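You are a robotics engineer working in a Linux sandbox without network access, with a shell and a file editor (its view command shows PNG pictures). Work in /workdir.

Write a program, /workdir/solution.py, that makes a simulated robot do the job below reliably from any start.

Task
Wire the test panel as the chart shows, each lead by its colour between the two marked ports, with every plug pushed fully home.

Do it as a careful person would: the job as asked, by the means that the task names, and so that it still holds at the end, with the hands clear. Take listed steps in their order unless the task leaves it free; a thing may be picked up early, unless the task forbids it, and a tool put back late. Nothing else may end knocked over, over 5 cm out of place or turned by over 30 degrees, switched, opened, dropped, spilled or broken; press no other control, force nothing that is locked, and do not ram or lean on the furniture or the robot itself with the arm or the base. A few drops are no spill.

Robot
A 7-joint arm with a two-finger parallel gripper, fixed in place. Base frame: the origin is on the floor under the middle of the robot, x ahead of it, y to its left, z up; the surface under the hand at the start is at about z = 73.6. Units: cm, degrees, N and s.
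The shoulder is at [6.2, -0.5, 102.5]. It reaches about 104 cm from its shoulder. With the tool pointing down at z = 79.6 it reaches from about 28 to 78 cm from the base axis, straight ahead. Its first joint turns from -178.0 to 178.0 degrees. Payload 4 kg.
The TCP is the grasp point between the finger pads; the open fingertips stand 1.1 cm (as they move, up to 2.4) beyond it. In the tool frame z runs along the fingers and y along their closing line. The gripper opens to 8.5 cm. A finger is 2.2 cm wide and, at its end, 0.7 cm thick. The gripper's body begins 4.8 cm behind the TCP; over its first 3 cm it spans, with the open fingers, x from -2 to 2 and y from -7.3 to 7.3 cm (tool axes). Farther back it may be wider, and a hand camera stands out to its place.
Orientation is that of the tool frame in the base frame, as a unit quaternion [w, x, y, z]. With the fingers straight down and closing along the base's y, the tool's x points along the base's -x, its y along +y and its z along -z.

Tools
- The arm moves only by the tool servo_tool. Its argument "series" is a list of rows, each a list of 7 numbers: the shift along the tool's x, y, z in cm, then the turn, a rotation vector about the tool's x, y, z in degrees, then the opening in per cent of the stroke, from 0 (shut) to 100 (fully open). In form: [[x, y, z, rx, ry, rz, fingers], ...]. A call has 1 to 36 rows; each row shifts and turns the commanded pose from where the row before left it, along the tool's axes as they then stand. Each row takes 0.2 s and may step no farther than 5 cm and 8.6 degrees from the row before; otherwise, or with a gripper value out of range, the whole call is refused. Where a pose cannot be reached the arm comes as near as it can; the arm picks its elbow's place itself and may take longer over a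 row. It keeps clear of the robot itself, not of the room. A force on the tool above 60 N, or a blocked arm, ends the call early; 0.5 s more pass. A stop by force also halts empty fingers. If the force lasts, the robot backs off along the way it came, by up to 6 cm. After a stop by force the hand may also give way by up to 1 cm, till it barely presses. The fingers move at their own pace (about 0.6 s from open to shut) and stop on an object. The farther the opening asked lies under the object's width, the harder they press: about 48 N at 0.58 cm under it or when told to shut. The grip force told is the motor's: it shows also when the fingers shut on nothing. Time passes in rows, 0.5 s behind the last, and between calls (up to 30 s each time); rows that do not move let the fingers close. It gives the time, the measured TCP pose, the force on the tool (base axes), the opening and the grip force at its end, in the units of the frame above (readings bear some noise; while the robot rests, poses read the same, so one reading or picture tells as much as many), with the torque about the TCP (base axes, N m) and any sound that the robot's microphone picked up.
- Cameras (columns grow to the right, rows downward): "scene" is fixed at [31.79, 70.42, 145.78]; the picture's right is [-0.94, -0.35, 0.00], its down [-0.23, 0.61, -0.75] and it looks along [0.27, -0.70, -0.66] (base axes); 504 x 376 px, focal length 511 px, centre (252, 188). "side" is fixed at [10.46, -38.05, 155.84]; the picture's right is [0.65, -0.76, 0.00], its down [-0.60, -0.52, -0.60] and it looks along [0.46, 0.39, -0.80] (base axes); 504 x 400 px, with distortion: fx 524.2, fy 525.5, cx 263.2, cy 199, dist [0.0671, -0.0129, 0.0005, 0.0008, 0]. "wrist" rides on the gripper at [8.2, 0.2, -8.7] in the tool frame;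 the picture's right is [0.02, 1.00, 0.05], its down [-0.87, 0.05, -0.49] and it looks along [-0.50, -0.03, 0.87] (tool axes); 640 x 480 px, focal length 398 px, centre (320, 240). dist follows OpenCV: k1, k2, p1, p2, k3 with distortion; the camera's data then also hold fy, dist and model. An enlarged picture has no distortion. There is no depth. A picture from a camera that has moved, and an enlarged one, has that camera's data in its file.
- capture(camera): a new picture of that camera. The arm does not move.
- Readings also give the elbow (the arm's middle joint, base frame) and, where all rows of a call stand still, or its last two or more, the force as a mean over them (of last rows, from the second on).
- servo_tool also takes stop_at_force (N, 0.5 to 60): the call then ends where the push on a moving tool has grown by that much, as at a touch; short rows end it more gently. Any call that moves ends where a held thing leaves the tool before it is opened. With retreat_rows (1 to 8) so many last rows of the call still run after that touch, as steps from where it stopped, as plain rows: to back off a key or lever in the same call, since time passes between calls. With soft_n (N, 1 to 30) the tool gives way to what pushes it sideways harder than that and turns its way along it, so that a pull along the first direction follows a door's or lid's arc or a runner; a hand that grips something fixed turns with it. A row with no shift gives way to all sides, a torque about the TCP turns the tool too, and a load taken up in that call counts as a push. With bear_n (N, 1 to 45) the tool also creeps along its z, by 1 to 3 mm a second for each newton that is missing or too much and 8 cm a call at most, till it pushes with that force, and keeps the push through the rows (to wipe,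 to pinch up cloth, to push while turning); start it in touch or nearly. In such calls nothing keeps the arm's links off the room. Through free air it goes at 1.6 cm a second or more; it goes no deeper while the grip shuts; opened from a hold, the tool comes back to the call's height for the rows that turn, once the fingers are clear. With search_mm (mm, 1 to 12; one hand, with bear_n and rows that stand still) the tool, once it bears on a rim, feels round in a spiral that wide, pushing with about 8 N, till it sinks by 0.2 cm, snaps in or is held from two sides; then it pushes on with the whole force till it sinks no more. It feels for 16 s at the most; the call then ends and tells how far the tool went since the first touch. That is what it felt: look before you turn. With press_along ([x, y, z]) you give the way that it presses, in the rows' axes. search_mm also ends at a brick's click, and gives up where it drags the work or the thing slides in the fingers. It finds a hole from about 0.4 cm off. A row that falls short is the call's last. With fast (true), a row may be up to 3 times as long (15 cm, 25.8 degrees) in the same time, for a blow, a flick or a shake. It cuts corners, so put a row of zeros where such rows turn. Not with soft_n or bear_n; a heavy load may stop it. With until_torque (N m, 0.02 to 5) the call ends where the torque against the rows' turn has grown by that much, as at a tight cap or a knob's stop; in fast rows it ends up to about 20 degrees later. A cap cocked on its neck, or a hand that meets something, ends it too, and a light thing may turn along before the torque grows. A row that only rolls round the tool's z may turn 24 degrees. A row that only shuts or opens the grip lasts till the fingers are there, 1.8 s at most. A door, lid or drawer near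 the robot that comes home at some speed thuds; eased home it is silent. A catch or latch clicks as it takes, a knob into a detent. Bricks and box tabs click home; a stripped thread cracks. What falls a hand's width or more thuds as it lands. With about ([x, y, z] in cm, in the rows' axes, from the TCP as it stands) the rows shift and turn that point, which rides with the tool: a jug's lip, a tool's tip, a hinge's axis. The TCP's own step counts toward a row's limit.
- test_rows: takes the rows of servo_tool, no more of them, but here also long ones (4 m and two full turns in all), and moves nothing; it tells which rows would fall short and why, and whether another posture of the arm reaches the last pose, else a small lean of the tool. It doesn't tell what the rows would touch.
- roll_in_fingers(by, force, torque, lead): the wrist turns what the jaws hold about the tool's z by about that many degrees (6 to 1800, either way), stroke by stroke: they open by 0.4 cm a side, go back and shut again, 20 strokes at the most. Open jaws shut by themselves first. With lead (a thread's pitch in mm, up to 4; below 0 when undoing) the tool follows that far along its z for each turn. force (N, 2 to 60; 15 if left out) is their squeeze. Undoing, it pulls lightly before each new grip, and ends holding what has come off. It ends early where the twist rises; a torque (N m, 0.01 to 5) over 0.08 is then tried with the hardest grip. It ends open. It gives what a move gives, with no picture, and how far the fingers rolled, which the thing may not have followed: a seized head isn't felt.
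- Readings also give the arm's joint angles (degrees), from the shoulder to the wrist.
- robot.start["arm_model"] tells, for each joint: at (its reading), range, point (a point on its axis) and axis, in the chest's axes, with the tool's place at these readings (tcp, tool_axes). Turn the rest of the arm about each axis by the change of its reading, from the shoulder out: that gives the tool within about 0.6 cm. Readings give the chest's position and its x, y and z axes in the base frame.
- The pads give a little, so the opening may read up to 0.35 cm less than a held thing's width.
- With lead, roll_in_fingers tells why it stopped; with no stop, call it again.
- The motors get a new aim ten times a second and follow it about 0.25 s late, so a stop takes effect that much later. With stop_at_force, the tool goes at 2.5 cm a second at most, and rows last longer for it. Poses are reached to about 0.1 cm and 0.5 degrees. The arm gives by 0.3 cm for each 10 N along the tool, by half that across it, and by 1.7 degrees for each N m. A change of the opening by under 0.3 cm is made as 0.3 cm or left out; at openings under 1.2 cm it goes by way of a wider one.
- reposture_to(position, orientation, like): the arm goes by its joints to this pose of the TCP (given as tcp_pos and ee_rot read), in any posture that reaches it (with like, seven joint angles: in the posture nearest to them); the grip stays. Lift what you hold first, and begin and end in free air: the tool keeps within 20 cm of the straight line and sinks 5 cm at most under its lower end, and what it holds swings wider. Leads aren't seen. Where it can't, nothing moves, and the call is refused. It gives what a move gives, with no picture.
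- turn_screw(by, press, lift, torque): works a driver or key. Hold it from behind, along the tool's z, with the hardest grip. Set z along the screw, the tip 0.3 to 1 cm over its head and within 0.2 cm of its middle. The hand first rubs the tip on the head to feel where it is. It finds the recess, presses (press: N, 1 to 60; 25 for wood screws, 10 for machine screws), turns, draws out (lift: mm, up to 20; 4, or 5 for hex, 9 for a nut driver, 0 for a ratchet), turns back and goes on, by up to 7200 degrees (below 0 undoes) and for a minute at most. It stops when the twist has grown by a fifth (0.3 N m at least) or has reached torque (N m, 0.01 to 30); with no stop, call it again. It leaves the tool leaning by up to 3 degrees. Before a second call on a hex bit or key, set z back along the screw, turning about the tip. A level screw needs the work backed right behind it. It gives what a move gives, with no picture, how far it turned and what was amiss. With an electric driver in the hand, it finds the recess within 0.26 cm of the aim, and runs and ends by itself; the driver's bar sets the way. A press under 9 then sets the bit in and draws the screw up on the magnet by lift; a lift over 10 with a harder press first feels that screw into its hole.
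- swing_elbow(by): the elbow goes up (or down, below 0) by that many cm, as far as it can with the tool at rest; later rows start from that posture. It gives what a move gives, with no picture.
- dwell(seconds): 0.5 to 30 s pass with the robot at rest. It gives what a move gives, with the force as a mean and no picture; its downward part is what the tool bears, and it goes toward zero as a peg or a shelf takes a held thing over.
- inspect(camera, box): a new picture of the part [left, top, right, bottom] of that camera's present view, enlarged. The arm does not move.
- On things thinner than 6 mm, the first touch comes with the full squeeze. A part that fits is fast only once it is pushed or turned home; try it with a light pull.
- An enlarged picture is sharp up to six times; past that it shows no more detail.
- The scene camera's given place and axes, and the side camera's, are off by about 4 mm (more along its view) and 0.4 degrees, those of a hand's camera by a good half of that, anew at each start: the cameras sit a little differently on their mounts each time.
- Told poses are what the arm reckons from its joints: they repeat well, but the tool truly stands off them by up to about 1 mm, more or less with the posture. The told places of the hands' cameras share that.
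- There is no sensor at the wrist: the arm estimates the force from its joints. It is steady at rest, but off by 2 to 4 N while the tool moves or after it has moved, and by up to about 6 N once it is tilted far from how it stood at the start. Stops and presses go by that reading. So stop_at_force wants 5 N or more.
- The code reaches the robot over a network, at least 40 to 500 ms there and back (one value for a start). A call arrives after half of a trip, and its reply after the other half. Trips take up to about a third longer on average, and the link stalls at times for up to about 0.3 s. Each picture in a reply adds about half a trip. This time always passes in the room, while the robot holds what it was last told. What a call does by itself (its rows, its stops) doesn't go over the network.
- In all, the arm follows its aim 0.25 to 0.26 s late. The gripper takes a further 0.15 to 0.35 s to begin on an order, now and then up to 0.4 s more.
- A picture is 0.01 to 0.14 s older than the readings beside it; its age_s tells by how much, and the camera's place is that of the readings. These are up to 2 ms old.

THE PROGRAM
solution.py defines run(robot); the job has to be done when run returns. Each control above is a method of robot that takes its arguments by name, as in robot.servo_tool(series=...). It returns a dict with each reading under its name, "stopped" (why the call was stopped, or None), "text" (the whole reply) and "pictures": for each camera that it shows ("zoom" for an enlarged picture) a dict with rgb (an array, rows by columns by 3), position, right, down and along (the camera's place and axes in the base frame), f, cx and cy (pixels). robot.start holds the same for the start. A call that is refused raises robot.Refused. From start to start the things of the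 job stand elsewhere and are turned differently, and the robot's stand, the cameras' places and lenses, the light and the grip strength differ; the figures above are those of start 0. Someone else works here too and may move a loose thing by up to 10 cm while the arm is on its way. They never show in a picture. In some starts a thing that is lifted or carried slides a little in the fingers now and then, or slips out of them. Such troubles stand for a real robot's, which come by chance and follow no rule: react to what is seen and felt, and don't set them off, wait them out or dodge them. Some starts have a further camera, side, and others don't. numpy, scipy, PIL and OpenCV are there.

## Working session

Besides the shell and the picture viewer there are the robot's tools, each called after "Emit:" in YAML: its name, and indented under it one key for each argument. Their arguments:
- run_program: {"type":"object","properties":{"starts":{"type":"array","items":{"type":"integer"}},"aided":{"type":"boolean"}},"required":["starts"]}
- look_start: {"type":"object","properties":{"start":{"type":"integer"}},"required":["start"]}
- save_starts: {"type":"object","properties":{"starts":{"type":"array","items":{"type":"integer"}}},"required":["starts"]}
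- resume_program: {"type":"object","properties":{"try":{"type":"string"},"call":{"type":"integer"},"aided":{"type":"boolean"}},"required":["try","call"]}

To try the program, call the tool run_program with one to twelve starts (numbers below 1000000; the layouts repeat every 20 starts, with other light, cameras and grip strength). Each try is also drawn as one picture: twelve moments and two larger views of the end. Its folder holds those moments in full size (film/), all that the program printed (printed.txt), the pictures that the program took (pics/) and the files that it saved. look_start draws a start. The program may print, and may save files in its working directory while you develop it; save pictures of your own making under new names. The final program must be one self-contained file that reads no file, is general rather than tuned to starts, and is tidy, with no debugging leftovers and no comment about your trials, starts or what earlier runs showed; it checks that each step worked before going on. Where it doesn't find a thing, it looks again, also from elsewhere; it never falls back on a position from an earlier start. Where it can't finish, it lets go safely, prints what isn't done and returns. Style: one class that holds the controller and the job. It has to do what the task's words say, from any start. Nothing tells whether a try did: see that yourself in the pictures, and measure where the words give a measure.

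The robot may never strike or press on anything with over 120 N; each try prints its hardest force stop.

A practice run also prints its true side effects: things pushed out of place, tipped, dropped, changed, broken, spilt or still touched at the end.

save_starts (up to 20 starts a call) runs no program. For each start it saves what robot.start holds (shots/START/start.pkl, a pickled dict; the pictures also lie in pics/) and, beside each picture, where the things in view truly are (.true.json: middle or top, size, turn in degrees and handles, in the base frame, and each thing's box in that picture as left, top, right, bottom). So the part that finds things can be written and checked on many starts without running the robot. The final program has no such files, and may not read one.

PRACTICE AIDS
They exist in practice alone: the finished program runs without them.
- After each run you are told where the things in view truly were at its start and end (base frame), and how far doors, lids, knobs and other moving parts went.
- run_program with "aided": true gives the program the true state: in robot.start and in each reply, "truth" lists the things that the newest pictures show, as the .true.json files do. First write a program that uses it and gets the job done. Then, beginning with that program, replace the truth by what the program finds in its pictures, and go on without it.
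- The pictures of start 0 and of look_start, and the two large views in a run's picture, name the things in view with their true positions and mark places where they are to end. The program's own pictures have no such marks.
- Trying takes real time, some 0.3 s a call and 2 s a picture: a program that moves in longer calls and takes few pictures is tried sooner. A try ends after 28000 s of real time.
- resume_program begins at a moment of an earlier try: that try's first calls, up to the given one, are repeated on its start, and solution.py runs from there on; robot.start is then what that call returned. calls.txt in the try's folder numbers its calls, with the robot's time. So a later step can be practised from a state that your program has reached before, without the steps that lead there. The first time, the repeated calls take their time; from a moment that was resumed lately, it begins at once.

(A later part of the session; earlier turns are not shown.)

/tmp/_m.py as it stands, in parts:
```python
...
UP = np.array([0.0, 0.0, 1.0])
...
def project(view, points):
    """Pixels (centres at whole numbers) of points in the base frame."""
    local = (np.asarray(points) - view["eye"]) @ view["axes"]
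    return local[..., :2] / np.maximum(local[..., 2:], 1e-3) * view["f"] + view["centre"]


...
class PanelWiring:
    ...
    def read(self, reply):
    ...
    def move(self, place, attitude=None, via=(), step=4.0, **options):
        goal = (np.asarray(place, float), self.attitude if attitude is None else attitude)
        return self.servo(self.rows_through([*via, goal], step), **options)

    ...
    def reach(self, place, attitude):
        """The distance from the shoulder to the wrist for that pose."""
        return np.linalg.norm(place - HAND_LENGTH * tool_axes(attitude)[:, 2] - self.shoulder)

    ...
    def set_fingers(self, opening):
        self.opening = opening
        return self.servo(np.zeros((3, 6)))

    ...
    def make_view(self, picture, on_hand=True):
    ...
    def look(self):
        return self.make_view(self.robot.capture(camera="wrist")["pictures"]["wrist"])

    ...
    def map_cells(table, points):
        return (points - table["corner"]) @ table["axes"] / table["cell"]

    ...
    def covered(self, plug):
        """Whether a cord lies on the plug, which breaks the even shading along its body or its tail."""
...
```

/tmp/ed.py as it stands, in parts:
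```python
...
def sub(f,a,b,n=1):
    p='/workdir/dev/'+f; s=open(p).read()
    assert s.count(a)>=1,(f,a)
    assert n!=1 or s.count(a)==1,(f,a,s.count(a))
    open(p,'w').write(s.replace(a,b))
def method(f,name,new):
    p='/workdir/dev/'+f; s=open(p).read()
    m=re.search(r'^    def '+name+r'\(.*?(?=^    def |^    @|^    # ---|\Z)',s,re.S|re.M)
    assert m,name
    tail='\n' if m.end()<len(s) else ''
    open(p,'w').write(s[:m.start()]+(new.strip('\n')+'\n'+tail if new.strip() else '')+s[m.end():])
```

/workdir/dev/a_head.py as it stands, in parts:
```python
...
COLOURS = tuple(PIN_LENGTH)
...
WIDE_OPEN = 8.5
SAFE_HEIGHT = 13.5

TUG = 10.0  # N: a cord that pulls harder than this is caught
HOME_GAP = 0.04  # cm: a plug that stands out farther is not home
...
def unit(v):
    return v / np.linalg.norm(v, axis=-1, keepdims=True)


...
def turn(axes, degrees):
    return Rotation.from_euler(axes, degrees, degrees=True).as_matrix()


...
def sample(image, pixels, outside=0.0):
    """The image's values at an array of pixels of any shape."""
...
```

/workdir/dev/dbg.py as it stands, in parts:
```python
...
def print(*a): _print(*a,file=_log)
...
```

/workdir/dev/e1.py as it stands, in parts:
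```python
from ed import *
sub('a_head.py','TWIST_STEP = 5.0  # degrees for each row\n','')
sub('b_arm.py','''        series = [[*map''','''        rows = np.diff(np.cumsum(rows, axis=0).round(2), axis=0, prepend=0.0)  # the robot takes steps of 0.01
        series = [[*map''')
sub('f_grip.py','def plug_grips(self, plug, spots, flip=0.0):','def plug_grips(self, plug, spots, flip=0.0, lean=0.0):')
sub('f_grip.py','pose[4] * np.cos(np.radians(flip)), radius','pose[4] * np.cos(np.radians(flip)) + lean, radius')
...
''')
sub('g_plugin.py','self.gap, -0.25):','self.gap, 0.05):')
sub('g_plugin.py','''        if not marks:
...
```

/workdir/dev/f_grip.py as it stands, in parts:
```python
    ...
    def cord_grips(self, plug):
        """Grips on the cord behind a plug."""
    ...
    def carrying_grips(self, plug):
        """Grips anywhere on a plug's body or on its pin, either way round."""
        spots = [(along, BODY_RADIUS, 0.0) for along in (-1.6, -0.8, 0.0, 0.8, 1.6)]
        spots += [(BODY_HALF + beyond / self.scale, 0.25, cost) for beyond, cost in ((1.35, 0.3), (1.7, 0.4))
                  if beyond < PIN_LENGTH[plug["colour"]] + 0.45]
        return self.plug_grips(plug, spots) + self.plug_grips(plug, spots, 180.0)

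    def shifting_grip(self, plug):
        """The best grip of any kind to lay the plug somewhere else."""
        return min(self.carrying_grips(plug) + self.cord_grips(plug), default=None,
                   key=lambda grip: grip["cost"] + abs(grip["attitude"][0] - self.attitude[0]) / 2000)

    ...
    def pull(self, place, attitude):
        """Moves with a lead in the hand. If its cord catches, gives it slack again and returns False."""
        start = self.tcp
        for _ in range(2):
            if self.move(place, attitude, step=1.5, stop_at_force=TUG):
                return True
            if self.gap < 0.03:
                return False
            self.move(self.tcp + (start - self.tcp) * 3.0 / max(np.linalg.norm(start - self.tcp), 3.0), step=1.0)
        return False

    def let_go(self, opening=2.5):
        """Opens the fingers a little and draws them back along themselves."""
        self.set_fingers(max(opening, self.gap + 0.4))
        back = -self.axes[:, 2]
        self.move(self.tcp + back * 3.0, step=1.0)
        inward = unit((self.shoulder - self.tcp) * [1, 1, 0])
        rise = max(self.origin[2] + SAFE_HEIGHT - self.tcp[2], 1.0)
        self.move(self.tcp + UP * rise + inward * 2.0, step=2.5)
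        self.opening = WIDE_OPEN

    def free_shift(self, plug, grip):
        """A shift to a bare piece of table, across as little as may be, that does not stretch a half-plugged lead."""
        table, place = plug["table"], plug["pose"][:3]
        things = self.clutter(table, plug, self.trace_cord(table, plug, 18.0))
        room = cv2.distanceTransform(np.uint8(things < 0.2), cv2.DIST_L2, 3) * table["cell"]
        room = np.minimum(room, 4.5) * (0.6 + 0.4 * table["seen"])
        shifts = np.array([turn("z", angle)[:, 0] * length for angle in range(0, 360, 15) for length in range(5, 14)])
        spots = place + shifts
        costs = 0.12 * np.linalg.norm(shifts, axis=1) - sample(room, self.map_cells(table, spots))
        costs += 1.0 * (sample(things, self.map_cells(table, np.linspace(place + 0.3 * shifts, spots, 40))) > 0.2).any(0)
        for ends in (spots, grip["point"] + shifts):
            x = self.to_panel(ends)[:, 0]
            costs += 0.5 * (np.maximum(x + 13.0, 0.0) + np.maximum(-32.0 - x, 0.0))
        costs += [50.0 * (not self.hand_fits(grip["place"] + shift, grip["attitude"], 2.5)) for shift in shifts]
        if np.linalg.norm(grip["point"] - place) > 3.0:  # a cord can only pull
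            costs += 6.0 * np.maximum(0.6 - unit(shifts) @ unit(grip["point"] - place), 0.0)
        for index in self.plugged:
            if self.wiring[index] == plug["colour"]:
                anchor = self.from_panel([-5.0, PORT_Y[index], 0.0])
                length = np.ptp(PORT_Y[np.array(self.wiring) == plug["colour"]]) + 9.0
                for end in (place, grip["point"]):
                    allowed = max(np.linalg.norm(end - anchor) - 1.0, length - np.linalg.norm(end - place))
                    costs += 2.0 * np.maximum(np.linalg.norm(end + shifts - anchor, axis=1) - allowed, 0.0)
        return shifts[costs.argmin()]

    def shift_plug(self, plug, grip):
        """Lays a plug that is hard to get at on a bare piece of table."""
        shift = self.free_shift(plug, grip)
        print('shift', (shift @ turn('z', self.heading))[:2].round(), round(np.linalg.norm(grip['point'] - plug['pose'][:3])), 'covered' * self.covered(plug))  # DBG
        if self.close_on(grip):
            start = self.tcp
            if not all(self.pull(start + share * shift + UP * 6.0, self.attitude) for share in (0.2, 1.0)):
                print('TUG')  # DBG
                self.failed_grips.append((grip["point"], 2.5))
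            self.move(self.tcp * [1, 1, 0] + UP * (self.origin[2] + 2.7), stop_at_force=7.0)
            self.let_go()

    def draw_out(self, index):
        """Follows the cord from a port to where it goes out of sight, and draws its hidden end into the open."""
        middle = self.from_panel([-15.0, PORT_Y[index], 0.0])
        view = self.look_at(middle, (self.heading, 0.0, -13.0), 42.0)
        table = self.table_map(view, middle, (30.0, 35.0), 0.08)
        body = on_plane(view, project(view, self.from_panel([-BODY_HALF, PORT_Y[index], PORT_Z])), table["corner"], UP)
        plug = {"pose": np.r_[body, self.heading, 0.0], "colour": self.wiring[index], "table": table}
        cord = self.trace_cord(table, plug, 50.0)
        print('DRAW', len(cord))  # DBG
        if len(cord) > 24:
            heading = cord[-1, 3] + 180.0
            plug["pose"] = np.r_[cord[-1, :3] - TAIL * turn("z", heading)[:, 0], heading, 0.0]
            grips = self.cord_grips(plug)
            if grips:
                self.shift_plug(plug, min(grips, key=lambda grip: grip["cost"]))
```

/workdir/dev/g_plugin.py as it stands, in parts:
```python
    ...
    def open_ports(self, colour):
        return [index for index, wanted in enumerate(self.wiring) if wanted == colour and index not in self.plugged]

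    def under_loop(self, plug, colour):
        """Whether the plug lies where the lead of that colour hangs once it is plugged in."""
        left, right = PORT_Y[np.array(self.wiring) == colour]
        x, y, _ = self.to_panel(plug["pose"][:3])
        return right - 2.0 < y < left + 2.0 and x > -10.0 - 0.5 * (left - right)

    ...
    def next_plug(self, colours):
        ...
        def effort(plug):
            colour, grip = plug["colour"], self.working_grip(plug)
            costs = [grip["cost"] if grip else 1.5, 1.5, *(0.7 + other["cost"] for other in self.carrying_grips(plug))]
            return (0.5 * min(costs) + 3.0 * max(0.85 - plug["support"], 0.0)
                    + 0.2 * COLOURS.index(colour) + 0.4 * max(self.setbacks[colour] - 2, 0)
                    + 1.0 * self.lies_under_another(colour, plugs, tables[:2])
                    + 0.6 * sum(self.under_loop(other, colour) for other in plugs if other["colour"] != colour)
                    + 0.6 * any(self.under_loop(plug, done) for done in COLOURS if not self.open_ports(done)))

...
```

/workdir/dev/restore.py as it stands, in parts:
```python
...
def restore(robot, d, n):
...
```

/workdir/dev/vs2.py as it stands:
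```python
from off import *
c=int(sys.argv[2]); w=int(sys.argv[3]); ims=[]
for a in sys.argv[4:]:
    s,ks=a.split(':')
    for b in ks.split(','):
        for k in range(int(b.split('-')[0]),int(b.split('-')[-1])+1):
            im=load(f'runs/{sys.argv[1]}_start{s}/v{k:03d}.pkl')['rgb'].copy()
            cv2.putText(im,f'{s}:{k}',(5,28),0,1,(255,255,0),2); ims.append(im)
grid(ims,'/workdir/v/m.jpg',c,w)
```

```bash
cd /workdir && ./rd 027_start115 9; ./rd 027_start115 10 1,12; ./py dev/vs2.py 027 4 400 115:12,13,46,47,55,64,69,70
```

```text
=== round 9 [1, 2, 3, 4, 5, 6, 7] call 293
 . t763.7 [52.4 -0.99 100.72] [-2.5 0.1 -13.1] F [0.4 0.7 -0.3] gap 8.53 0.0 J [-26 41 -49 69 -155 -95 -22] 
 view 64 call 295
 . t766.1 [63.83 2.35 87.14] [16.1 -0.8 -10.5] F [0.9 -0.3 -0.6] gap 8.53 0.0 J [-13 60 -46 55 -141 -88 -8] 
 view 65 call 297
 . t767.7 [66.69 -7.11 87.06] [16.3 -0.3 -9.9] F [0.8 -2.1 0.3] gap 8.53 0.1 J [-18 64 -45 45 -139 -92 4] 
 view 66 call 299
examine black [66.646 -7.582 74.576 3.84 -15.907] 0.450955776274714 height 0.3230535472421785 None
 . t770.1 [68.18 10.6 88.68] [-2.7 -0.5 12.1] F [-1.3 -0.3 0.5] gap 8.53 0.1 J [-9 50 -42 73 -137 -60 -41] 
 view 67 call 301
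track (0.5,) 5 True [-0.018 -0.021 -0.005] 0.008858286242169555
gap 3 black -0.061 0.95 -0.013744878683104478 None
 . t772.5 [54.21 11.59 104.71] [-2.7 0.2 -12.6] F [0.4 -0.1 0.8] gap 8.53 0.0 J [-9 43 -50 56 -156 -103 -34] 
 view 68 call 303
DRAW 92
shift [-13. -1.] 3 covered
 . t777.2 [62.58 -9.26 83. ] [14.1 -0.2 -0.5] F [0.7 -0.3 1.7] gap 1.59 0.1 J [-32 57 -48 74 -138 -68 -5] 
 . t780.1 [62.76 -9.11 77.76] [14.1 0. -0. ] F [-1.6 -0.3 1.5] gap 1.59 0.2 J [-31 61 -45 76 -135 -62 -7] 
 . t782.0 [62.79 -9.17 76.08] [14.1 0. -0. ] F [0.5 -0.6 1.6] gap 1.59 0.0 J [-31 62 -45 76 -134 -60 -7] 
grip {'cost': 0.40861038431682395, 'place': array([62.75 , -9.172, 76.062]), 'attitude': array([14.18, 0. , 0. ]), 'opening': 1.6, 'point': array([62.75 , -9.172, 73.782]), 'width': 0.6} short 0.01769
 . t783.9 [62.76 -9.19 76.05] [14.1 0.1 0.4] F [-0.7 0.4 0.4] gap 0.19 63.9 J [-31 62 -45 77 -134 -59 -7] 
 . t787.2 [60.18 -9.21 82.12] [14.1 0.1 0.4] F [0.6 -0.9 -0.9] gap 0.19 63.6 J [-34 55 -48 81 -137 -63 -7] 
 . t792.2 [51.01 -8.78 82.13] [13.9 0.3 1.3] F [2.5 1.4 0.5] gap 0.19 63.6 J [-42 47 -50 102 -136 -52 -13] stopped in row 7: the force on the tool changed by as much a 
 . t793.6 [53.93 -8.98 82.08] [14. 0.3 1. ] F [0.2 0.3 0.6] gap 0.19 63.9 J [-40 50 -50 96 -136 -55 -11] 
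 . t796.0 [50.06 -8.96 82.13] [14.1 0.1 1.2] F [5.7 2.4 0.7] gap 0.19 64.0 J [-43 46 -50 104 -136 -51 -13] 
 . t799.1 [50.04 -9.02 76.48] [14.1 0.2 1.2] F [4.9 3. 1.8] gap 0.19 64.2 J [-40 51 -44 106 -130 -44 -18] 
 . t802.0 [50.23 -8.91 76.67] [14.1 0.2 1.3] F [-0.4 -0.6 0.9] gap 2.48 0.1 J [-40 51 -44 106 -130 -44 -18] 
 . t803.5 [49.81 -9.12 79.24] [14. -0.1 0.8] F [4.3 1.2 -0.4] gap 2.48 0.0 J [-41 48 -47 105 -133 -48 -16] 
 . t805.0 [47.83 -8.82 86.92] [13.7 -0.1 1.1] F [2. -0.1 -1.6] gap 2.48 0.1 J [-47 40 -54 105 -141 -55 -10] 
=== round 10 [1, 2, 3, 4, 5, 6, 7] call 315
=== round 10 [1, 2, 3, 4, 5, 6, 7] call 315
 . t807.5 [52.39 -1.11 100.76] [-2.3 -0.1 -13.9] F [-0.5 -0.1 -0.3] gap 8.53 0.1 J [-25 42 -50 68 -154 -96 -22] ['heard: thud']
 view 69 call 317
 . t810.6 [47.22 5.49 87.15] [17. 0.2 -12. ] F [-1.1 -0.7 0. ] gap 8.53 0.1 J [-22 46 -52 94 -145 -72 -23] 
 view 70 call 319
 . t813.0 [50.09 -3.88 87.18] [17.2 -0.4 -11.7] F [-1.6 0.4 0.1] gap 8.53 0.1 J [-31 47 -51 89 -143 -74 -12] 
 view 71 call 321
examine black [48.975 -4.857 74.328 16.615 -3.873] 0.9996623053396811 height 0.07961739719705341 None
 . t815.9 [47.98 -5.26 83.17] [16.7 0.2 0.5] F [-0.7 -0.6 -0.6] gap 2.32 0.1 J [-40 43 -51 108 -137 -50 -16] 
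 . t818.7 [47.88 -5.22 77.71] [16.8 0.1 0.4] F [-0.4 -1.5 0.5] gap 2.32 0.0 J [-37 48 -46 110 -130 -44 -21] 
 . t821.3 [48.02 -5.06 75.99] [16.8 0.2 1. ] F [-1. 0.7 0.9] gap 2.32 0.1 J [-36 50 -44 111 -127 -41 -23] 
grip {'cost': 0.0, 'place': array([47.978, -5.154, 76.074]), 'attitude': array([16.615, 0. , 0.627]), 'opening': 2.332433117410207, 'point': array([47.995, -5.149, 74.397]), 'width': 1.332433117410206
```

View /workdir/v/m.jpg

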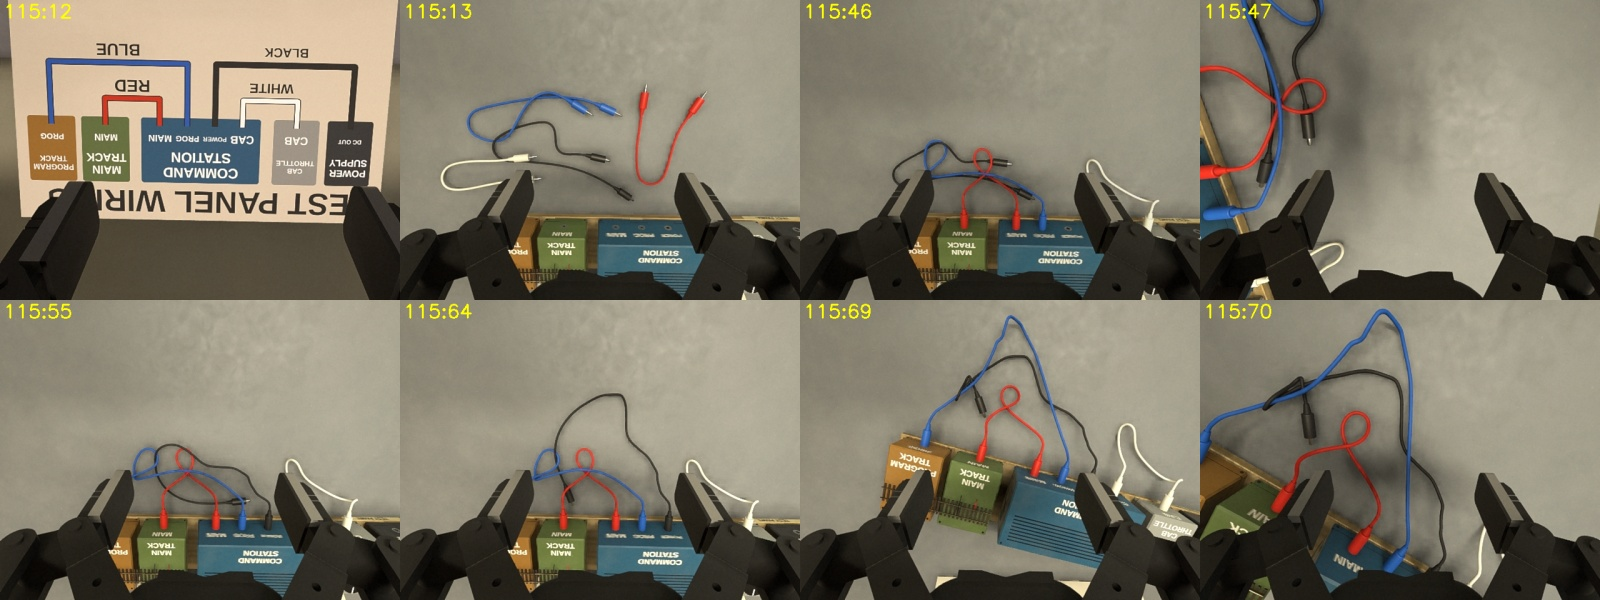

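```bash
cd /workdir && ls runs/027_start115 | grep -v '^v[0-9]' ; grep -n "^30[5-9]\|^31[0-6]" runs/027_start115/calls.txt | cut -c1-220; cat > dev/tugs.py <<'E'
import sys,re,glob
for d in sys.argv[1:]:
    try: L=open(d+'/log.txt').read().split('\n')
    except: continue
    for i,l in enumerate(L):
        m=re.match(r'  \. t([\d.]+) \[(.*?)\] \[(.*?)\] F \[(.*?)\] gap ([\d.-]+) ([\d.-]+)',l)
        if m and 'stopped in' in l:
            z=float(m[2].split()[2]); g=float(m[6])
            if z>81 or (g<20 and z>78):
                nxt=[x for x in L[i+1:i+3]]
                print(d[5:],m[1],'z',z,'gap',m[5],'F',' '.join(m[4].split()),'| again' if any('stopped in' in x for x in nxt) else '|', ' '.join(re.search(r'F \[(.*?)\]',nxt[1])[1].split()) if 'F [' in nxt[1] else '')
E
./py dev/tugs.py runs/01[0-5]_* runs/027_*
```

```text
calls.txt
film
film.png
log.txt
pics
printed.txt
solution.py
305:305 780.1 s servo_tool
306:306 782.0 s servo_tool
307:307 783.9 s servo_tool
308:308 787.2 s servo_tool
309:309 792.2 s servo_tool
310:310 793.6 s servo_tool
311:311 796.0 s servo_tool
312:312 799.1 s servo_tool
313:313 802.0 s servo_tool
314:314 803.5 s servo_tool
315:315 805.0 s servo_tool
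316:316 807.5 s servo_tool
010_start0 758.2 z 79.97 gap 1.35 F 0.6 1.7 4.1 | 0.4 1.7 3.9
010_start1 133.2 z 82.46 gap 1.26 F 0.9 -2.3 -2. | again 1. -2.2 -2.
010_start5 863.9 z 84.52 gap 1.44 F 3.2 3.2 -1.9 | again 3.1 3.1 -1.9
010_start8 403.4 z 82.75 gap 1.32 F 1. 0.7 -2. | again 1.4 -0.2 -2.3
010_start8 437.2 z 84.46 gap 1.32 F 2.5 0.9 -1.8 | again 2.2 0.7 -1.7
010_start8 468.7 z 83.81 gap 1.32 F 0.2 2.4 -4.4 | again 0.1 2.1 -4.2
010_start8 498.4 z 84.05 gap 1.32 F 3.5 2.1 -4.5 | again 4.8 3.2 -5.7
013_start14 105.2 z 81.01 gap 1.37 F -1.5 1.8 1.1 | 
013_start14 454.4 z 81.01 gap 1.37 F 0.5 0.5 0.3 | 
013_start8 543.4 z 84.23 gap 1.4 F 4.2 2.2 -5.5 | again 6.8 -1.4 -3.7
013_start8 546.6 z 83.86 gap 1.4 F 6.8 -1.4 -3.7 | 
013_start8 586.9 z 85.4 gap 1.32 F 1. 2.1 -2.4 | again 1.9 4.1 -2.6
013_start8 590.9 z 85.37 gap 1.32 F 1.9 4.1 -2.6 | 
014_start39 628.1 z 81.86 gap 1.19 F 5.7 -0.4 -1.1 | again 6.5 -1.9 -2.3
014_start39 632.1 z 81.81 gap 1.25 F 6.5 -1.9 -2.3 | 0.9 -2.2 3.3
015_start45 1070.0 z 81.16 gap 0.24 F 0.1 -0.9 0.4 | 
015_start74 86.3 z 81.1 gap 1.35 F 2.1 -1. -0.4 | 
015_start74 169.2 z 81.09 gap 1.35 F -0.4 -1.6 -0.8 | 
015_start74 249.7 z 81.13 gap 1.35 F -1.4 -1.5 0.3 | 
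015_start74 343.6 z 81.05 gap 1.35 F -0.6 -2.7 -0.3 | 
015_start74 435.3 z 81.01 gap 1.35 F -1.5 -3.3 0.8 | 
015_start74 692.0 z 81.05 gap 1.35 F -2.7 -2. 3. | 
015_start74 771.4 z 81.09 gap 1.35 F -1. -0.1 -0.2 | 
027_start103 100.6 z 81.04 gap 1.23 F -0.2 -1. -1.1 | 
027_start103 555.3 z 81.03 gap 1.23 F -0.5 0.8 -0.9 | 
027_start115 792.2 z 82.13 gap 0.19 F 2.5 1.4 0.5 | 5.7 2.4 0.7
027_start115 850.3 z 83.24 gap 1.32 F 0.2 0. 0.3 | again -1.2 -1.8 0.7
027_start115 853.9 z 83.24 gap 1.32 F -1.2 -1.8 0.7 | 
```

```bash
cd /workdir && for d in runs/015_* runs/027_*; do echo -n "$d: "; grep -h "^held\|^shift\|^DRAW" $d/log.txt | awk '{printf "%s ", ($1=="held")?substr($2,1,3):$1} END {print ""}'; done
```

```text
runs/015_start41: whi shift shift whi bla bla red red shift blu shift blu 
runs/015_start45: bla bla bla bla shift whi shift whi shift shift red shift red shift shift bla blu blu red shift bla 
runs/015_start46: whi whi bla bla blu blu shift red red 
runs/015_start60: red red whi shift shift whi bla bla blu blu 
runs/015_start63: whi whi red red blu blu bla bla 
runs/015_start67: whi whi whi red red bla bla blu shift blu 
runs/015_start68: whi whi shift red red blu shift blu bla shift bla 
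runs/015_start72: whi whi bla shift bla blu blu shift red red 
runs/015_start73: whi whi whi red red red whi red red bla bla bla bla bla bla red blu whi whi whi bla whi shift shift red 
runs/015_start74: whi whi red red bla shift bla bla blu blu 
runs/015_start77: shift whi shift whi bla bla shift red shift shift red shift blu blu 
runs/015_start79: red red whi whi blu shift blu bla shift shift shift shift shift bla bla 
runs/027_start100: red red whi whi blu blu shift bla bla 
runs/027_start101: whi shift whi bla bla red red blu blu 
runs/027_start102: whi shift shift whi red red bla bla blu blu 
runs/027_start103: whi whi bla bla red red blu blu 
runs/027_start104: whi whi red red bla bla blu blu 
runs/027_start106: whi whi bla bla shift red red blu shift blu 
runs/027_start107: whi whi red red bla bla blu shift blu 
runs/027_start109: whi whi blu shift blu red shift red bla bla 
runs/027_start115: whi whi red red blu blu shift bla DRAW shift DRAW shift shift bla 
runs/027_start116: whi whi red red bla bla blu blu 
runs/027_start45: bla bla whi shift whi red red blu blu blu 
runs/027_start73: whi whi red red bla bla blu blu 
```

```bash
cd /workdir && grep -B2 -A3 "t100.6 " runs/027_start103/log.txt | cut -c1-250; grep -B2 -A2 "t86.3 " runs/015_start74/log.txt | cut -c1-250; cat runs/027_start115/printed.txt | head; ./rd 015_start79 7 | grep -v "^ \. \|view\|push" | head -30
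```

```text
  # port 2 [(array([-0.007,  0.015]), 0.7848869)]
  . t97.9 [58.01 41.59 81.03] [10.9 -0.3  4.3] F [-1.  -1.4 -1.9] gap 1.23 38.0 J [  26   64  -37   54 -142  -69  -48]  
  . t100.6 [58.84 41.78 81.04] [11.  -0.3  4.3] F [-0.2 -1.  -1.1] gap 1.23 37.6 J [  26   64  -37   52 -142  -70  -46] stopped in row 9: the force on the tool changed by as much a 
  . t106.0 [59.1  41.81 81.06] [10.8 -0.2  4.5] F [ 0.9  2.9 -0.8] gap 1.23 37.6 J [  26   65  -38   51 -141  -70  -47]  
  push white 2 [-0.66   0.006  0.096  2.68  -0.8   21.   ] -1.4 False
  . t111.5 [59.23 41.82 81.07] [11.1 -0.4  4.4] F [-1.6  0.8  0.8] gap 1.23 38.0 J [  26   65  -38   50 -141  -71  -46]  
  # port 2 [(array([ 0.013, -0.014]), 0.83325386)]
  . t83.8 [62.59 34.81 81.01] [ 3.7 -0.1 -0.1] F [-1.  -2.1  0.4] gap 1.35 27.9 J [  18   68  -45   48 -138  -77  -46]  
  . t86.3 [63.64 34.86 81.1 ] [ 3.7 -0.1  0.1] F [ 2.1 -1.  -0.4] gap 1.35 27.8 J [  18   69  -45   44 -138  -78  -45] stopped in row 10: the force on the tool changed by as much  
  . t91.5 [63.65 34.86 81.1 ] [ 3.8  0.2 -0.1] F [-2.6 -4.5  2.4] gap 1.35 27.9 J [  18   69  -46   44 -137  -79  -44]  
  push white 2 [-0.836  0.022  0.085 -4.309  2.4   21.   ] 2.9 False
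=== round 7 [1, 2, 4, 5, 6, 7] call 238
examine black [56.836 22.022 75.512 88.773 -8.926] 0.5553964949801932 height 1.6997337575395028 None
grip {'cost': 0.18079804410961106, 'place': array([56.826, 21.568, 77.203]), 'attitude': array([88.773, 0. , -8.926]), 'opening': 2.233880411363434, 'point': array([56.821, 21.319, 75.623]), 'width': 
=== round 8 [1, 2, 4, 5, 6, 7] call 251
```

```bash
cd /workdir && cat mkx dev/xbase.py dev/restore.py dev/x1.py dev/vs2.py dev/ed.py | cut -c1-260
```

```text
#!/bin/bash
cd /workdir; cat dev/[a-z]_*.py dev/dbg.py dev/restore.py dev/xbase.py dev/$1.py > solution.py; python3 -m py_compile solution.py; date
class Exp:
    def __init__(s, robot, d, n, index, held):
        s.j = j = restore(robot, d, n); s.index = index; s.held = np.array(held, float)
        j.opening = 0.0
        s.home, s.att = j.home_pose(index, s.held); s.R = turn('z', j.heading); s.inward = s.R[:, 0]
        s.p0 = None; s.show('start', True)
    def state(s):
        j = s.j
        if s.p0 is None: s.p0 = j.port(s.index)
        ok = j.track_panel(j.look())
        d = (j.port(s.index) - s.p0) @ s.R
        x = ((j.tcp + j.axes @ s.held[:3] - s.home - tool_axes(s.att) @ s.held[:3]) @ s.R)[0]
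        return 'panel', ok, d[:2].round(2), 'gap', round(d[0] - x, 2)
    def show(s, t, look=False):
        j = s.j
        _print(t, ((j.tcp + j.axes @ s.held[:3] - s.home - tool_axes(s.att) @ s.held[:3]) @ s.R).round(2), 'F', (j.force @ s.R).round(1), j.attitude[1:].round(), 'SNAP' * j.snapped, (j.stopped or '')[:18], *(s.state() if look else ()))
    def go(s, rows, look=False, tag='', ahead=0.0, **kw):
        j = s.j; M = s.R.T @ j.axes
        out = []
        for row in rows:
            row = np.r_[row, 0, 0][:6]
            out.append([*(row[:3] @ M), *(row[3:] @ M)]); M = M @ Rotation.from_rotvec(row[3:] @ M, degrees=True).as_matrix()
        j.servo(out, about=(s.held[:3] - [ahead, 0, 0]).tolist(), **kw); s.show(tag, look)
Z = [(0, 0, 0, 0)] * 2
def _load(d, n):
    w = _pk.load(open('/workdir/%s/v%03d.pkl' % (d, n), 'rb')); w['rgb'] = cv2.imdecode(w['png'], 1); return w
def restore(robot, d, n):
    j = Dbg.__new__(Dbg); r = Tap(robot)
    start = dict(robot.start)
    if 'wrist' not in start.get('pictures', {}): start.update(r.capture(camera='wrist'))
    if 'arm_model' not in start: start['arm_model'] = _pk.load(open('/workdir/shots/0/start.pkl', 'rb'))['arm_model']
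    r.start = start
    j.__init__(r)
    k = next(k for k in range(8, 30) if _load(d, k)['state']['mount_error'].any() and np.abs(_load(d, k)['state']['mount_error']).max() > 0.01)
    j.__dict__.update({a: b for a, b in _load(d, k)['state'].items() if a in ('origin', 'heading', 'scale', 'mount_error')})
    views = [j.corrected(_load(d, i), j.mount_error) for i in range(k - 8, k)]
    inward = turn("z", j.heading)[:, 0]
    for index, y in enumerate(PORT_Y):
        lines = [j.port(index) - view["eye"] for view in views]
        for best in np.argsort([-(line @ inward) / (line @ line) for line in lines]):
            label = j.face_picture(views[best], (y, LABEL_Z), (50, 18))
            if not np.isnan(label).any():
                j.labels[index] = label
                break
    j.__dict__.update({a: b for a, b in _load(d, n)['state'].items() if a != 'attitude'})
    return j
def run(robot):
    e = Exp(robot, 'runs/014_start45', 22, 0, [-0.987, -0.03, 1.776, -0.092]); j = e.j
    def push(n, step, tag, limit=15):
        out = []
        for k in range(n):
            j.servo([[*(step * e.inward @ j.axes), 0, 0, 0], [0] * 6, [0] * 6]); out.append('%.2f/%.0f%s' % ((j.tcp - e.home) @ e.inward, -j.force @ e.inward, '*' * j.snapped))
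            if -j.force @ e.inward > limit: break
        _print(tag, *out)
        j.servo([[*(np.clip(j.force @ e.inward / 20, -1, 0) * e.inward @ j.axes), 0, 0, 0]])
    def by_plug(i):
        o = j.port(i); gap = j.gap_at_port(i)
        _print('GAP', gap, (j.port(i) - o) @ e.R)
        e.home, e.att = j.home_pose(i, np.array([-1.0, 0, 1.7, 0]))
        j.close_on({"place": e.home - gap * e.R[:, 0], "attitude": e.att, "opening": 2.8, "width": 2 * BODY_RADIUS * j.scale, "point": j.port(i)})
        push(8, 0.15, 'plug%d' % i); j.let_go()
    push(14, 0.15, 'in'); j.let_go()
    by_plug(0); by_plug(3)
    j.set_fingers(0.0)
    e.home, e.att = j.home_pose(1, np.array([0.25, 0, 1.776, 0])); e.att = e.att + [0, 0, 20]
    j.travel(e.home - 4 * e.inward + 8 * UP, e.att)
    j.move(e.home - 2.5 * e.inward, e.att)
    j.move(e.home - 1.3 * e.inward, e.att, step=0.2, stop_at_force=5.0)
    push(9, 0.12, 'finger'); j.move(j.tcp - 3 * e.inward); j.let_go()
    by_plug(0); by_plug(3)
from off import *
c=int(sys.argv[2]); w=int(sys.argv[3]); ims=[]
for a in sys.argv[4:]:
    s,ks=a.split(':')
    for b in ks.split(','):
        for k in range(int(b.split('-')[0]),int(b.split('-')[-1])+1):
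            im=load(f'runs/{sys.argv[1]}_start{s}/v{k:03d}.pkl')['rgb'].copy()
            cv2.putText(im,f'{s}:{k}',(5,28),0,1,(255,255,0),2); ims.append(im)
grid(ims,'/workdir/v/m.jpg',c,w)
import re,sys
def sub(f,a,b,n=1):
    p='/workdir/dev/'+f; s=open(p).read()
    assert s.count(a)>=1,(f,a)
    assert n!=1 or s.count(a)==1,(f,a,s.count(a))
    open(p,'w').write(s.replace(a,b))
def method(f,name,new):
    p='/workdir/dev/'+f; s=open(p).read()
    m=re.search(r'^    def '+name+r'\(.*?(?=^    def |^    @|^    # ---|\Z)',s,re.S|re.M)
    assert m,name
    tail='\n' if m.end()<len(s) else ''
    open(p,'w').write(s[:m.start()]+(new.strip('\n')+'\n'+tail if new.strip() else '')+s[m.end():])
```

```bash
cd /workdir && cat > dev/x1.py <<'E'
def run(robot):
    j = restore(robot, 'runs/027_start115', 68); j.opening = 2.5
    ims = []
    def snap(tag):
        w = j.look()['rgb']
        p = robot.capture(camera='scene')['pictures']['scene']; v = j.make_view(p, False)
        c = project(v, j.tcp * [1, 1, 0] + [8, 0, 82]); c = np.clip(c, [100, 75], [403, 300])
        z = robot.inspect(camera='scene', box=[int(c[0] - 100), int(c[1] - 75), int(c[0] + 100), int(c[1] + 75)])['pictures']['zoom']['rgb']
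        ims.append(np.vstack([cv2.resize(np.asarray(x), (480, 360)) for x in (w, z)]))
        cv2.imwrite('m.jpg', np.hstack(ims)[..., ::-1])
        _print(tag, j.tcp, j.force, j.stopped)
    snap('after let go')
    j.move(j.tcp + UP * 20, step=0.3, stop_at_force=6.0)
    snap('risen')
    j.set_fingers(8.5)
    snap('opened')
E
./mkx x1
```

```text
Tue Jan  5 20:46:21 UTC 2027
```

Emit:
resume_program:
  try: "027_start115"
  call: 315

```text
start 115: the program ran to its end; ended at 814 s after 12 calls; force stops 0; side effects: none; picture: runs/028_start115/film.png
truly, at the start (base frame, cm): black patch lead middle [57.8, -11.1, 73.9]; black patch plug middle [58.8, -2.0, 74.3], turned 164.0 degrees; black patch plug middle [66.3, 2.7, 74.2], turned 141.0 degrees; white patch lead middle [61.2, -24.9, 74.4]; white patch plug middle [58.3, -15.6, 74.3], turned -168.0 degrees; white patch plug middle [62.7, -15.3, 74.3], turned -176.0 degrees; red patch lead middle [58.4, 8.2, 74.0]; red patch plug middle [48.8, 6.1, 74.2], turned -99.0 degrees; red patch plug middle [50.0, 14.9, 74.3], turned -125.0 degrees; blue patch lead middle [50.0, -14.7, 74.0]; blue patch plug middle [50.3, 0.1, 74.2], turned 153.0 degrees; blue patch plug middle [49.8, -4.7, 74.3], turned -34.0 degrees; test panel middle [77.3, 7.5, 78.0], turned -93.0 degrees
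truly, at the end (base frame, cm): black patch lead middle [52.3, -3.3, 75.3]; black patch plug middle [67.8, 9.5, 77.7], turned -92.0 degrees; black patch plug middle [50.7, -10.2, 74.4], turned -70.0 degrees; white patch lead middle [62.4, 18.1, 75.6]; white patch plug middle [69.0, 23.5, 77.7], turned -94.0 degrees; white patch plug middle [68.4, 14.2, 77.7], turned 85.0 degrees; red patch lead middle [59.6, -5.3, 76.4]; red patch plug middle [66.7, -9.2, 77.7], turned 86.0 degrees; red patch plug middle [67.3, 0.1, 77.7], turned 86.0 degrees; blue patch lead middle [54.5, -7.7, 76.6]; blue patch plug middle [67.6, 4.8, 77.7], turned 101.0 degrees; blue patch plug middle [66.0, -18.3, 77.7], turned 92.0 degrees; test panel middle [74.9, 6.7, 78.0], turned -94.0 degrees
after let go [47.83 -8.79 86.91] [ 2.  -0.1 -1.6] None
risen [48.28 -8.53 88.6 ] [ 4.1  1.4 -1.5] stopped in row 8: the force on the tool changed by as much as was asked; the commanded pose now lies on the row's line, as far along as the tool got
opened [48.36 -8.48 88.6 ] [0.7 0.3 0. ] None
```

View /workdir/runs/028_start115/m.jpg

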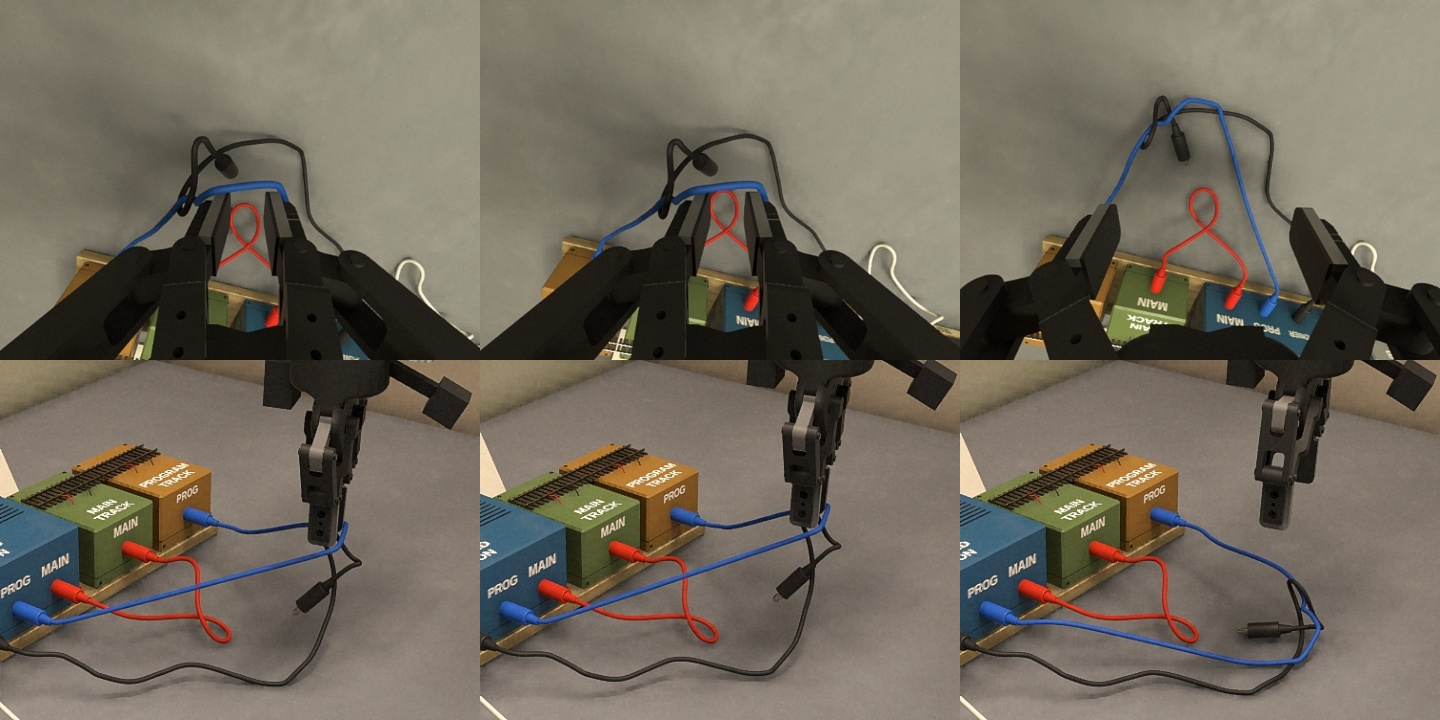

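```bash
cd /workdir && cat dev/off.py dev/exams.py | cut -c1-240; cat > dev/t1.py <<'E'
from ed import *
method('f_grip.py','pull','''
    def pull(self, place, attitude, step=0.5):
        """Moves with a lead in the hand. If its cord catches, gives it slack again and returns False."""
        start = self.tcp
        if self.move(place, attitude, step=step, stop_at_force=TUG):
            return True
        if self.gap > 0.03:
            self.move(self.tcp + (start - self.tcp) * 6.0 / max(np.linalg.norm(start - self.tcp), 6.0), step=1.0)
        return False
''')
method('f_grip.py','let_go','''
    def let_go(self, opening=2.5):
        """Opens the fingers a little, draws them back along themselves, and sheds any cord by opening them wide."""
        self.set_fingers(max(opening, self.gap + 0.4))
        self.move(self.tcp - self.axes[:, 2] * 3.0, step=1.0)
        inward = unit((self.shoulder - self.tcp) * [1, 1, 0]) * (self.reach(self.tcp, self.attitude) > 60.0)
        rise = max(self.origin[2] + SAFE_HEIGHT - self.tcp[2], 1.0)
        self.move(self.tcp + UP * rise + inward * 2.0, step=2.5, stop_at_force=TUG)
        self.set_fingers(WIDE_OPEN)
''')
method('f_grip.py','shifting_grip','''
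    def crosses_loop(self, table, point, shifts):
        """Whether each of these shifts from the point leads across the loop of a lead that is plugged in."""
        loops = sum((table[colour] for colour in COLOURS if not self.open_ports(colour)), 0.0 * table["seen"])
        return (sample(loops, self.map_cells(table, np.linspace(point, point + shifts, 100))) > 0.8).any(0)

    def shifting_grip(self, plug, by_cord_only=False):
        """The best grip of any kind to lay the plug somewhere else, outside the other leads' loops if possible."""
        grips = self.cord_grips(plug) + ([] if by_cord_only else self.carrying_grips(plug))
        for grip in grips:
            grip["cost"] += 0.6 * self.crosses_loop(plug["table"], grip["point"], -14.0 * turn("z", self.heading)[:, 0])
        return min(grips, key=lambda grip: grip["cost"] + abs(grip["attitude"][0] - self.attitude[0]) / 2000,
                   default=None)
''')
sub('f_grip.py','''        for ends in (spots, grip["point"] + shifts):''','''        costs += 2.0 * self.crosses_loop(table, grip["point"], shifts)
        for ends in (spots, grip["point"] + shifts):''')
sub('f_grip.py','''            start = self.tcp
            if not all(self.pull(start + share * shift + UP * 6.0, self.attitude) for share in (0.2, 1.0)):''','''            over = self.crosses_loop(plug["table"], grip["point"], shift)
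            lifted = self.tcp + UP * (10.0 if over else 6.0)
            if not all(self.pull(lifted + share * shift, self.attitude, 0.3) for share in (0.0 if over else 0.2, 1.0)):''')
sub('f_grip.py','''            grips = self.cord_grips(plug)
            if grips:
                self.shift_plug(plug, min(grips, key=lambda grip: grip["cost"]))''','''            grip = self.shifting_grip(plug, by_cord_only=True)
            if grip:
                self.shift_plug(plug, grip)''')
sub('f_grip.py',"'covered' * self.covered(plug))  # DBG","'covered' * self.covered(plug), 'OVER' * int(self.crosses_loop(plug['table'], grip['point'], shift)))  # DBG")
sub('g_plugin.py','+ 0.6 * sum(self.under_loop(other','+ 1.2 * sum(self.under_loop(other')
sub('a_head.py','TUG = 10.0','TUG = 8.0')
E
./py dev/t1.py
```

```text
import sys,pickle,glob,time,importlib.util,numpy as np,cv2,types
sys.path.insert(0,'/workdir/dev')
from truth import things
np.set_printoptions(precision=3,suppress=True,linewidth=200)
src=''.join(open(f).read() for f in sorted(glob.glob('/workdir/dev/[a-z]_*.py')))
open('/tmp/_m.py','w').write(src)
exec(compile(src,'/tmp/_m.py','exec'))
def job(i=0):
    r=types.SimpleNamespace(start=pickle.load(open(f'/workdir/shots/{i%20}/start.pkl','rb'))); return PanelWiring(r)
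def load(f,j=None):
    v=pickle.load(open(f,'rb')); v['rgb']=cv2.imdecode(v.pop('png'),1)
    if j is not None:
        j.__dict__.update(v['state'])
        if 'tcp' in v: j.tcp,j.axes,j.gap=v['tcp'],v['tool'],v['gap']
    return v
def grid(ims,out,c=3,w=640,h=None):
    h=h or w*3//4; o=[]
    for im in ims:
        s=min(w/im.shape[1],h/im.shape[0]); im=cv2.resize(im,None,fx=s,fy=s,interpolation=cv2.INTER_AREA if s<1 else cv2.INTER_CUBIC)
        z=np.zeros((h,w,3),np.uint8); z[:min(h,im.shape[0]),:min(w,im.shape[1])]=im[:h,:w]; o.append(z)
    while len(o)%c: o.append(np.zeros_like(o[0]))
    cv2.imwrite(out,np.vstack([np.hstack(o[k:k+c]) for k in range(0,len(o),c)])[:,:,::-1])
def drawplug(j,im,v,pose,col=(0,255,0),k=1):
    for u in project(v,j.outline(pose,v['eye'])[0]): cv2.circle(im,tuple(int(x) for x in np.round((u+0.5)*k-0.5)),1,col,-1)
def evim(t):
    im=np.dstack([t['red']+t['white'],t['white']+t['black'],t['blue']+t['white']])*0.8+0.2*t['seen'][...,None]
    return (np.clip(im,0,1)*255).astype(np.uint8).transpose(1,0,2).copy()
def true_err(j,plug,T):
    pose=plug['pose'];c=pose[:3]+plug_axis(pose)*(PIN_LENGTH[plug['colour']]-1)/2*j.scale
    L=[x for x in T if x['name']==plug['colour']+' patch plug']
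    if not L: return None
    x=min(L,key=lambda x:np.linalg.norm(c-x['centre']))
    return np.r_[(c-x['centre'])@turn('z',pose[3]),(pose[3]-x['yaw'])%180-90,pose[4],x['tilt']-90]
PanelWiring.true_error=lambda *a:None
np.set_printoptions(legacy='1.25')
from off import *
def exams(*runs):
    for d in sorted(sum([glob.glob(f'runs/{a}') for a in runs],[])):
        for l in open(d+'/log.txt'):
            if l.startswith('  view'): k=int(l.split()[1])
            if l.startswith('examine'):
                yield d,k,l.split()[1],np.array([float(x) for x in l.split('[')[1].split(']')[0].split()])
_J={}
def at(d,k):
    s=int(d.split('start')[1])%20
    if s not in _J: _J[s]=job(s)
    return _J[s],load(f'{d}/v{k:03d}.pkl',_J[s])
def crop(j,v,pose,half=(4.5,2.2),c=0.04):
    t,r=np.mgrid[-half[0]:half[0]:c,-half[1]:half[1]:c]
    return sample(v['rgb'],project(v,pose[:3]+np.dstack([t,r,0*t])@turn("ZY",pose[3:5]*[1,-1]).T))
```

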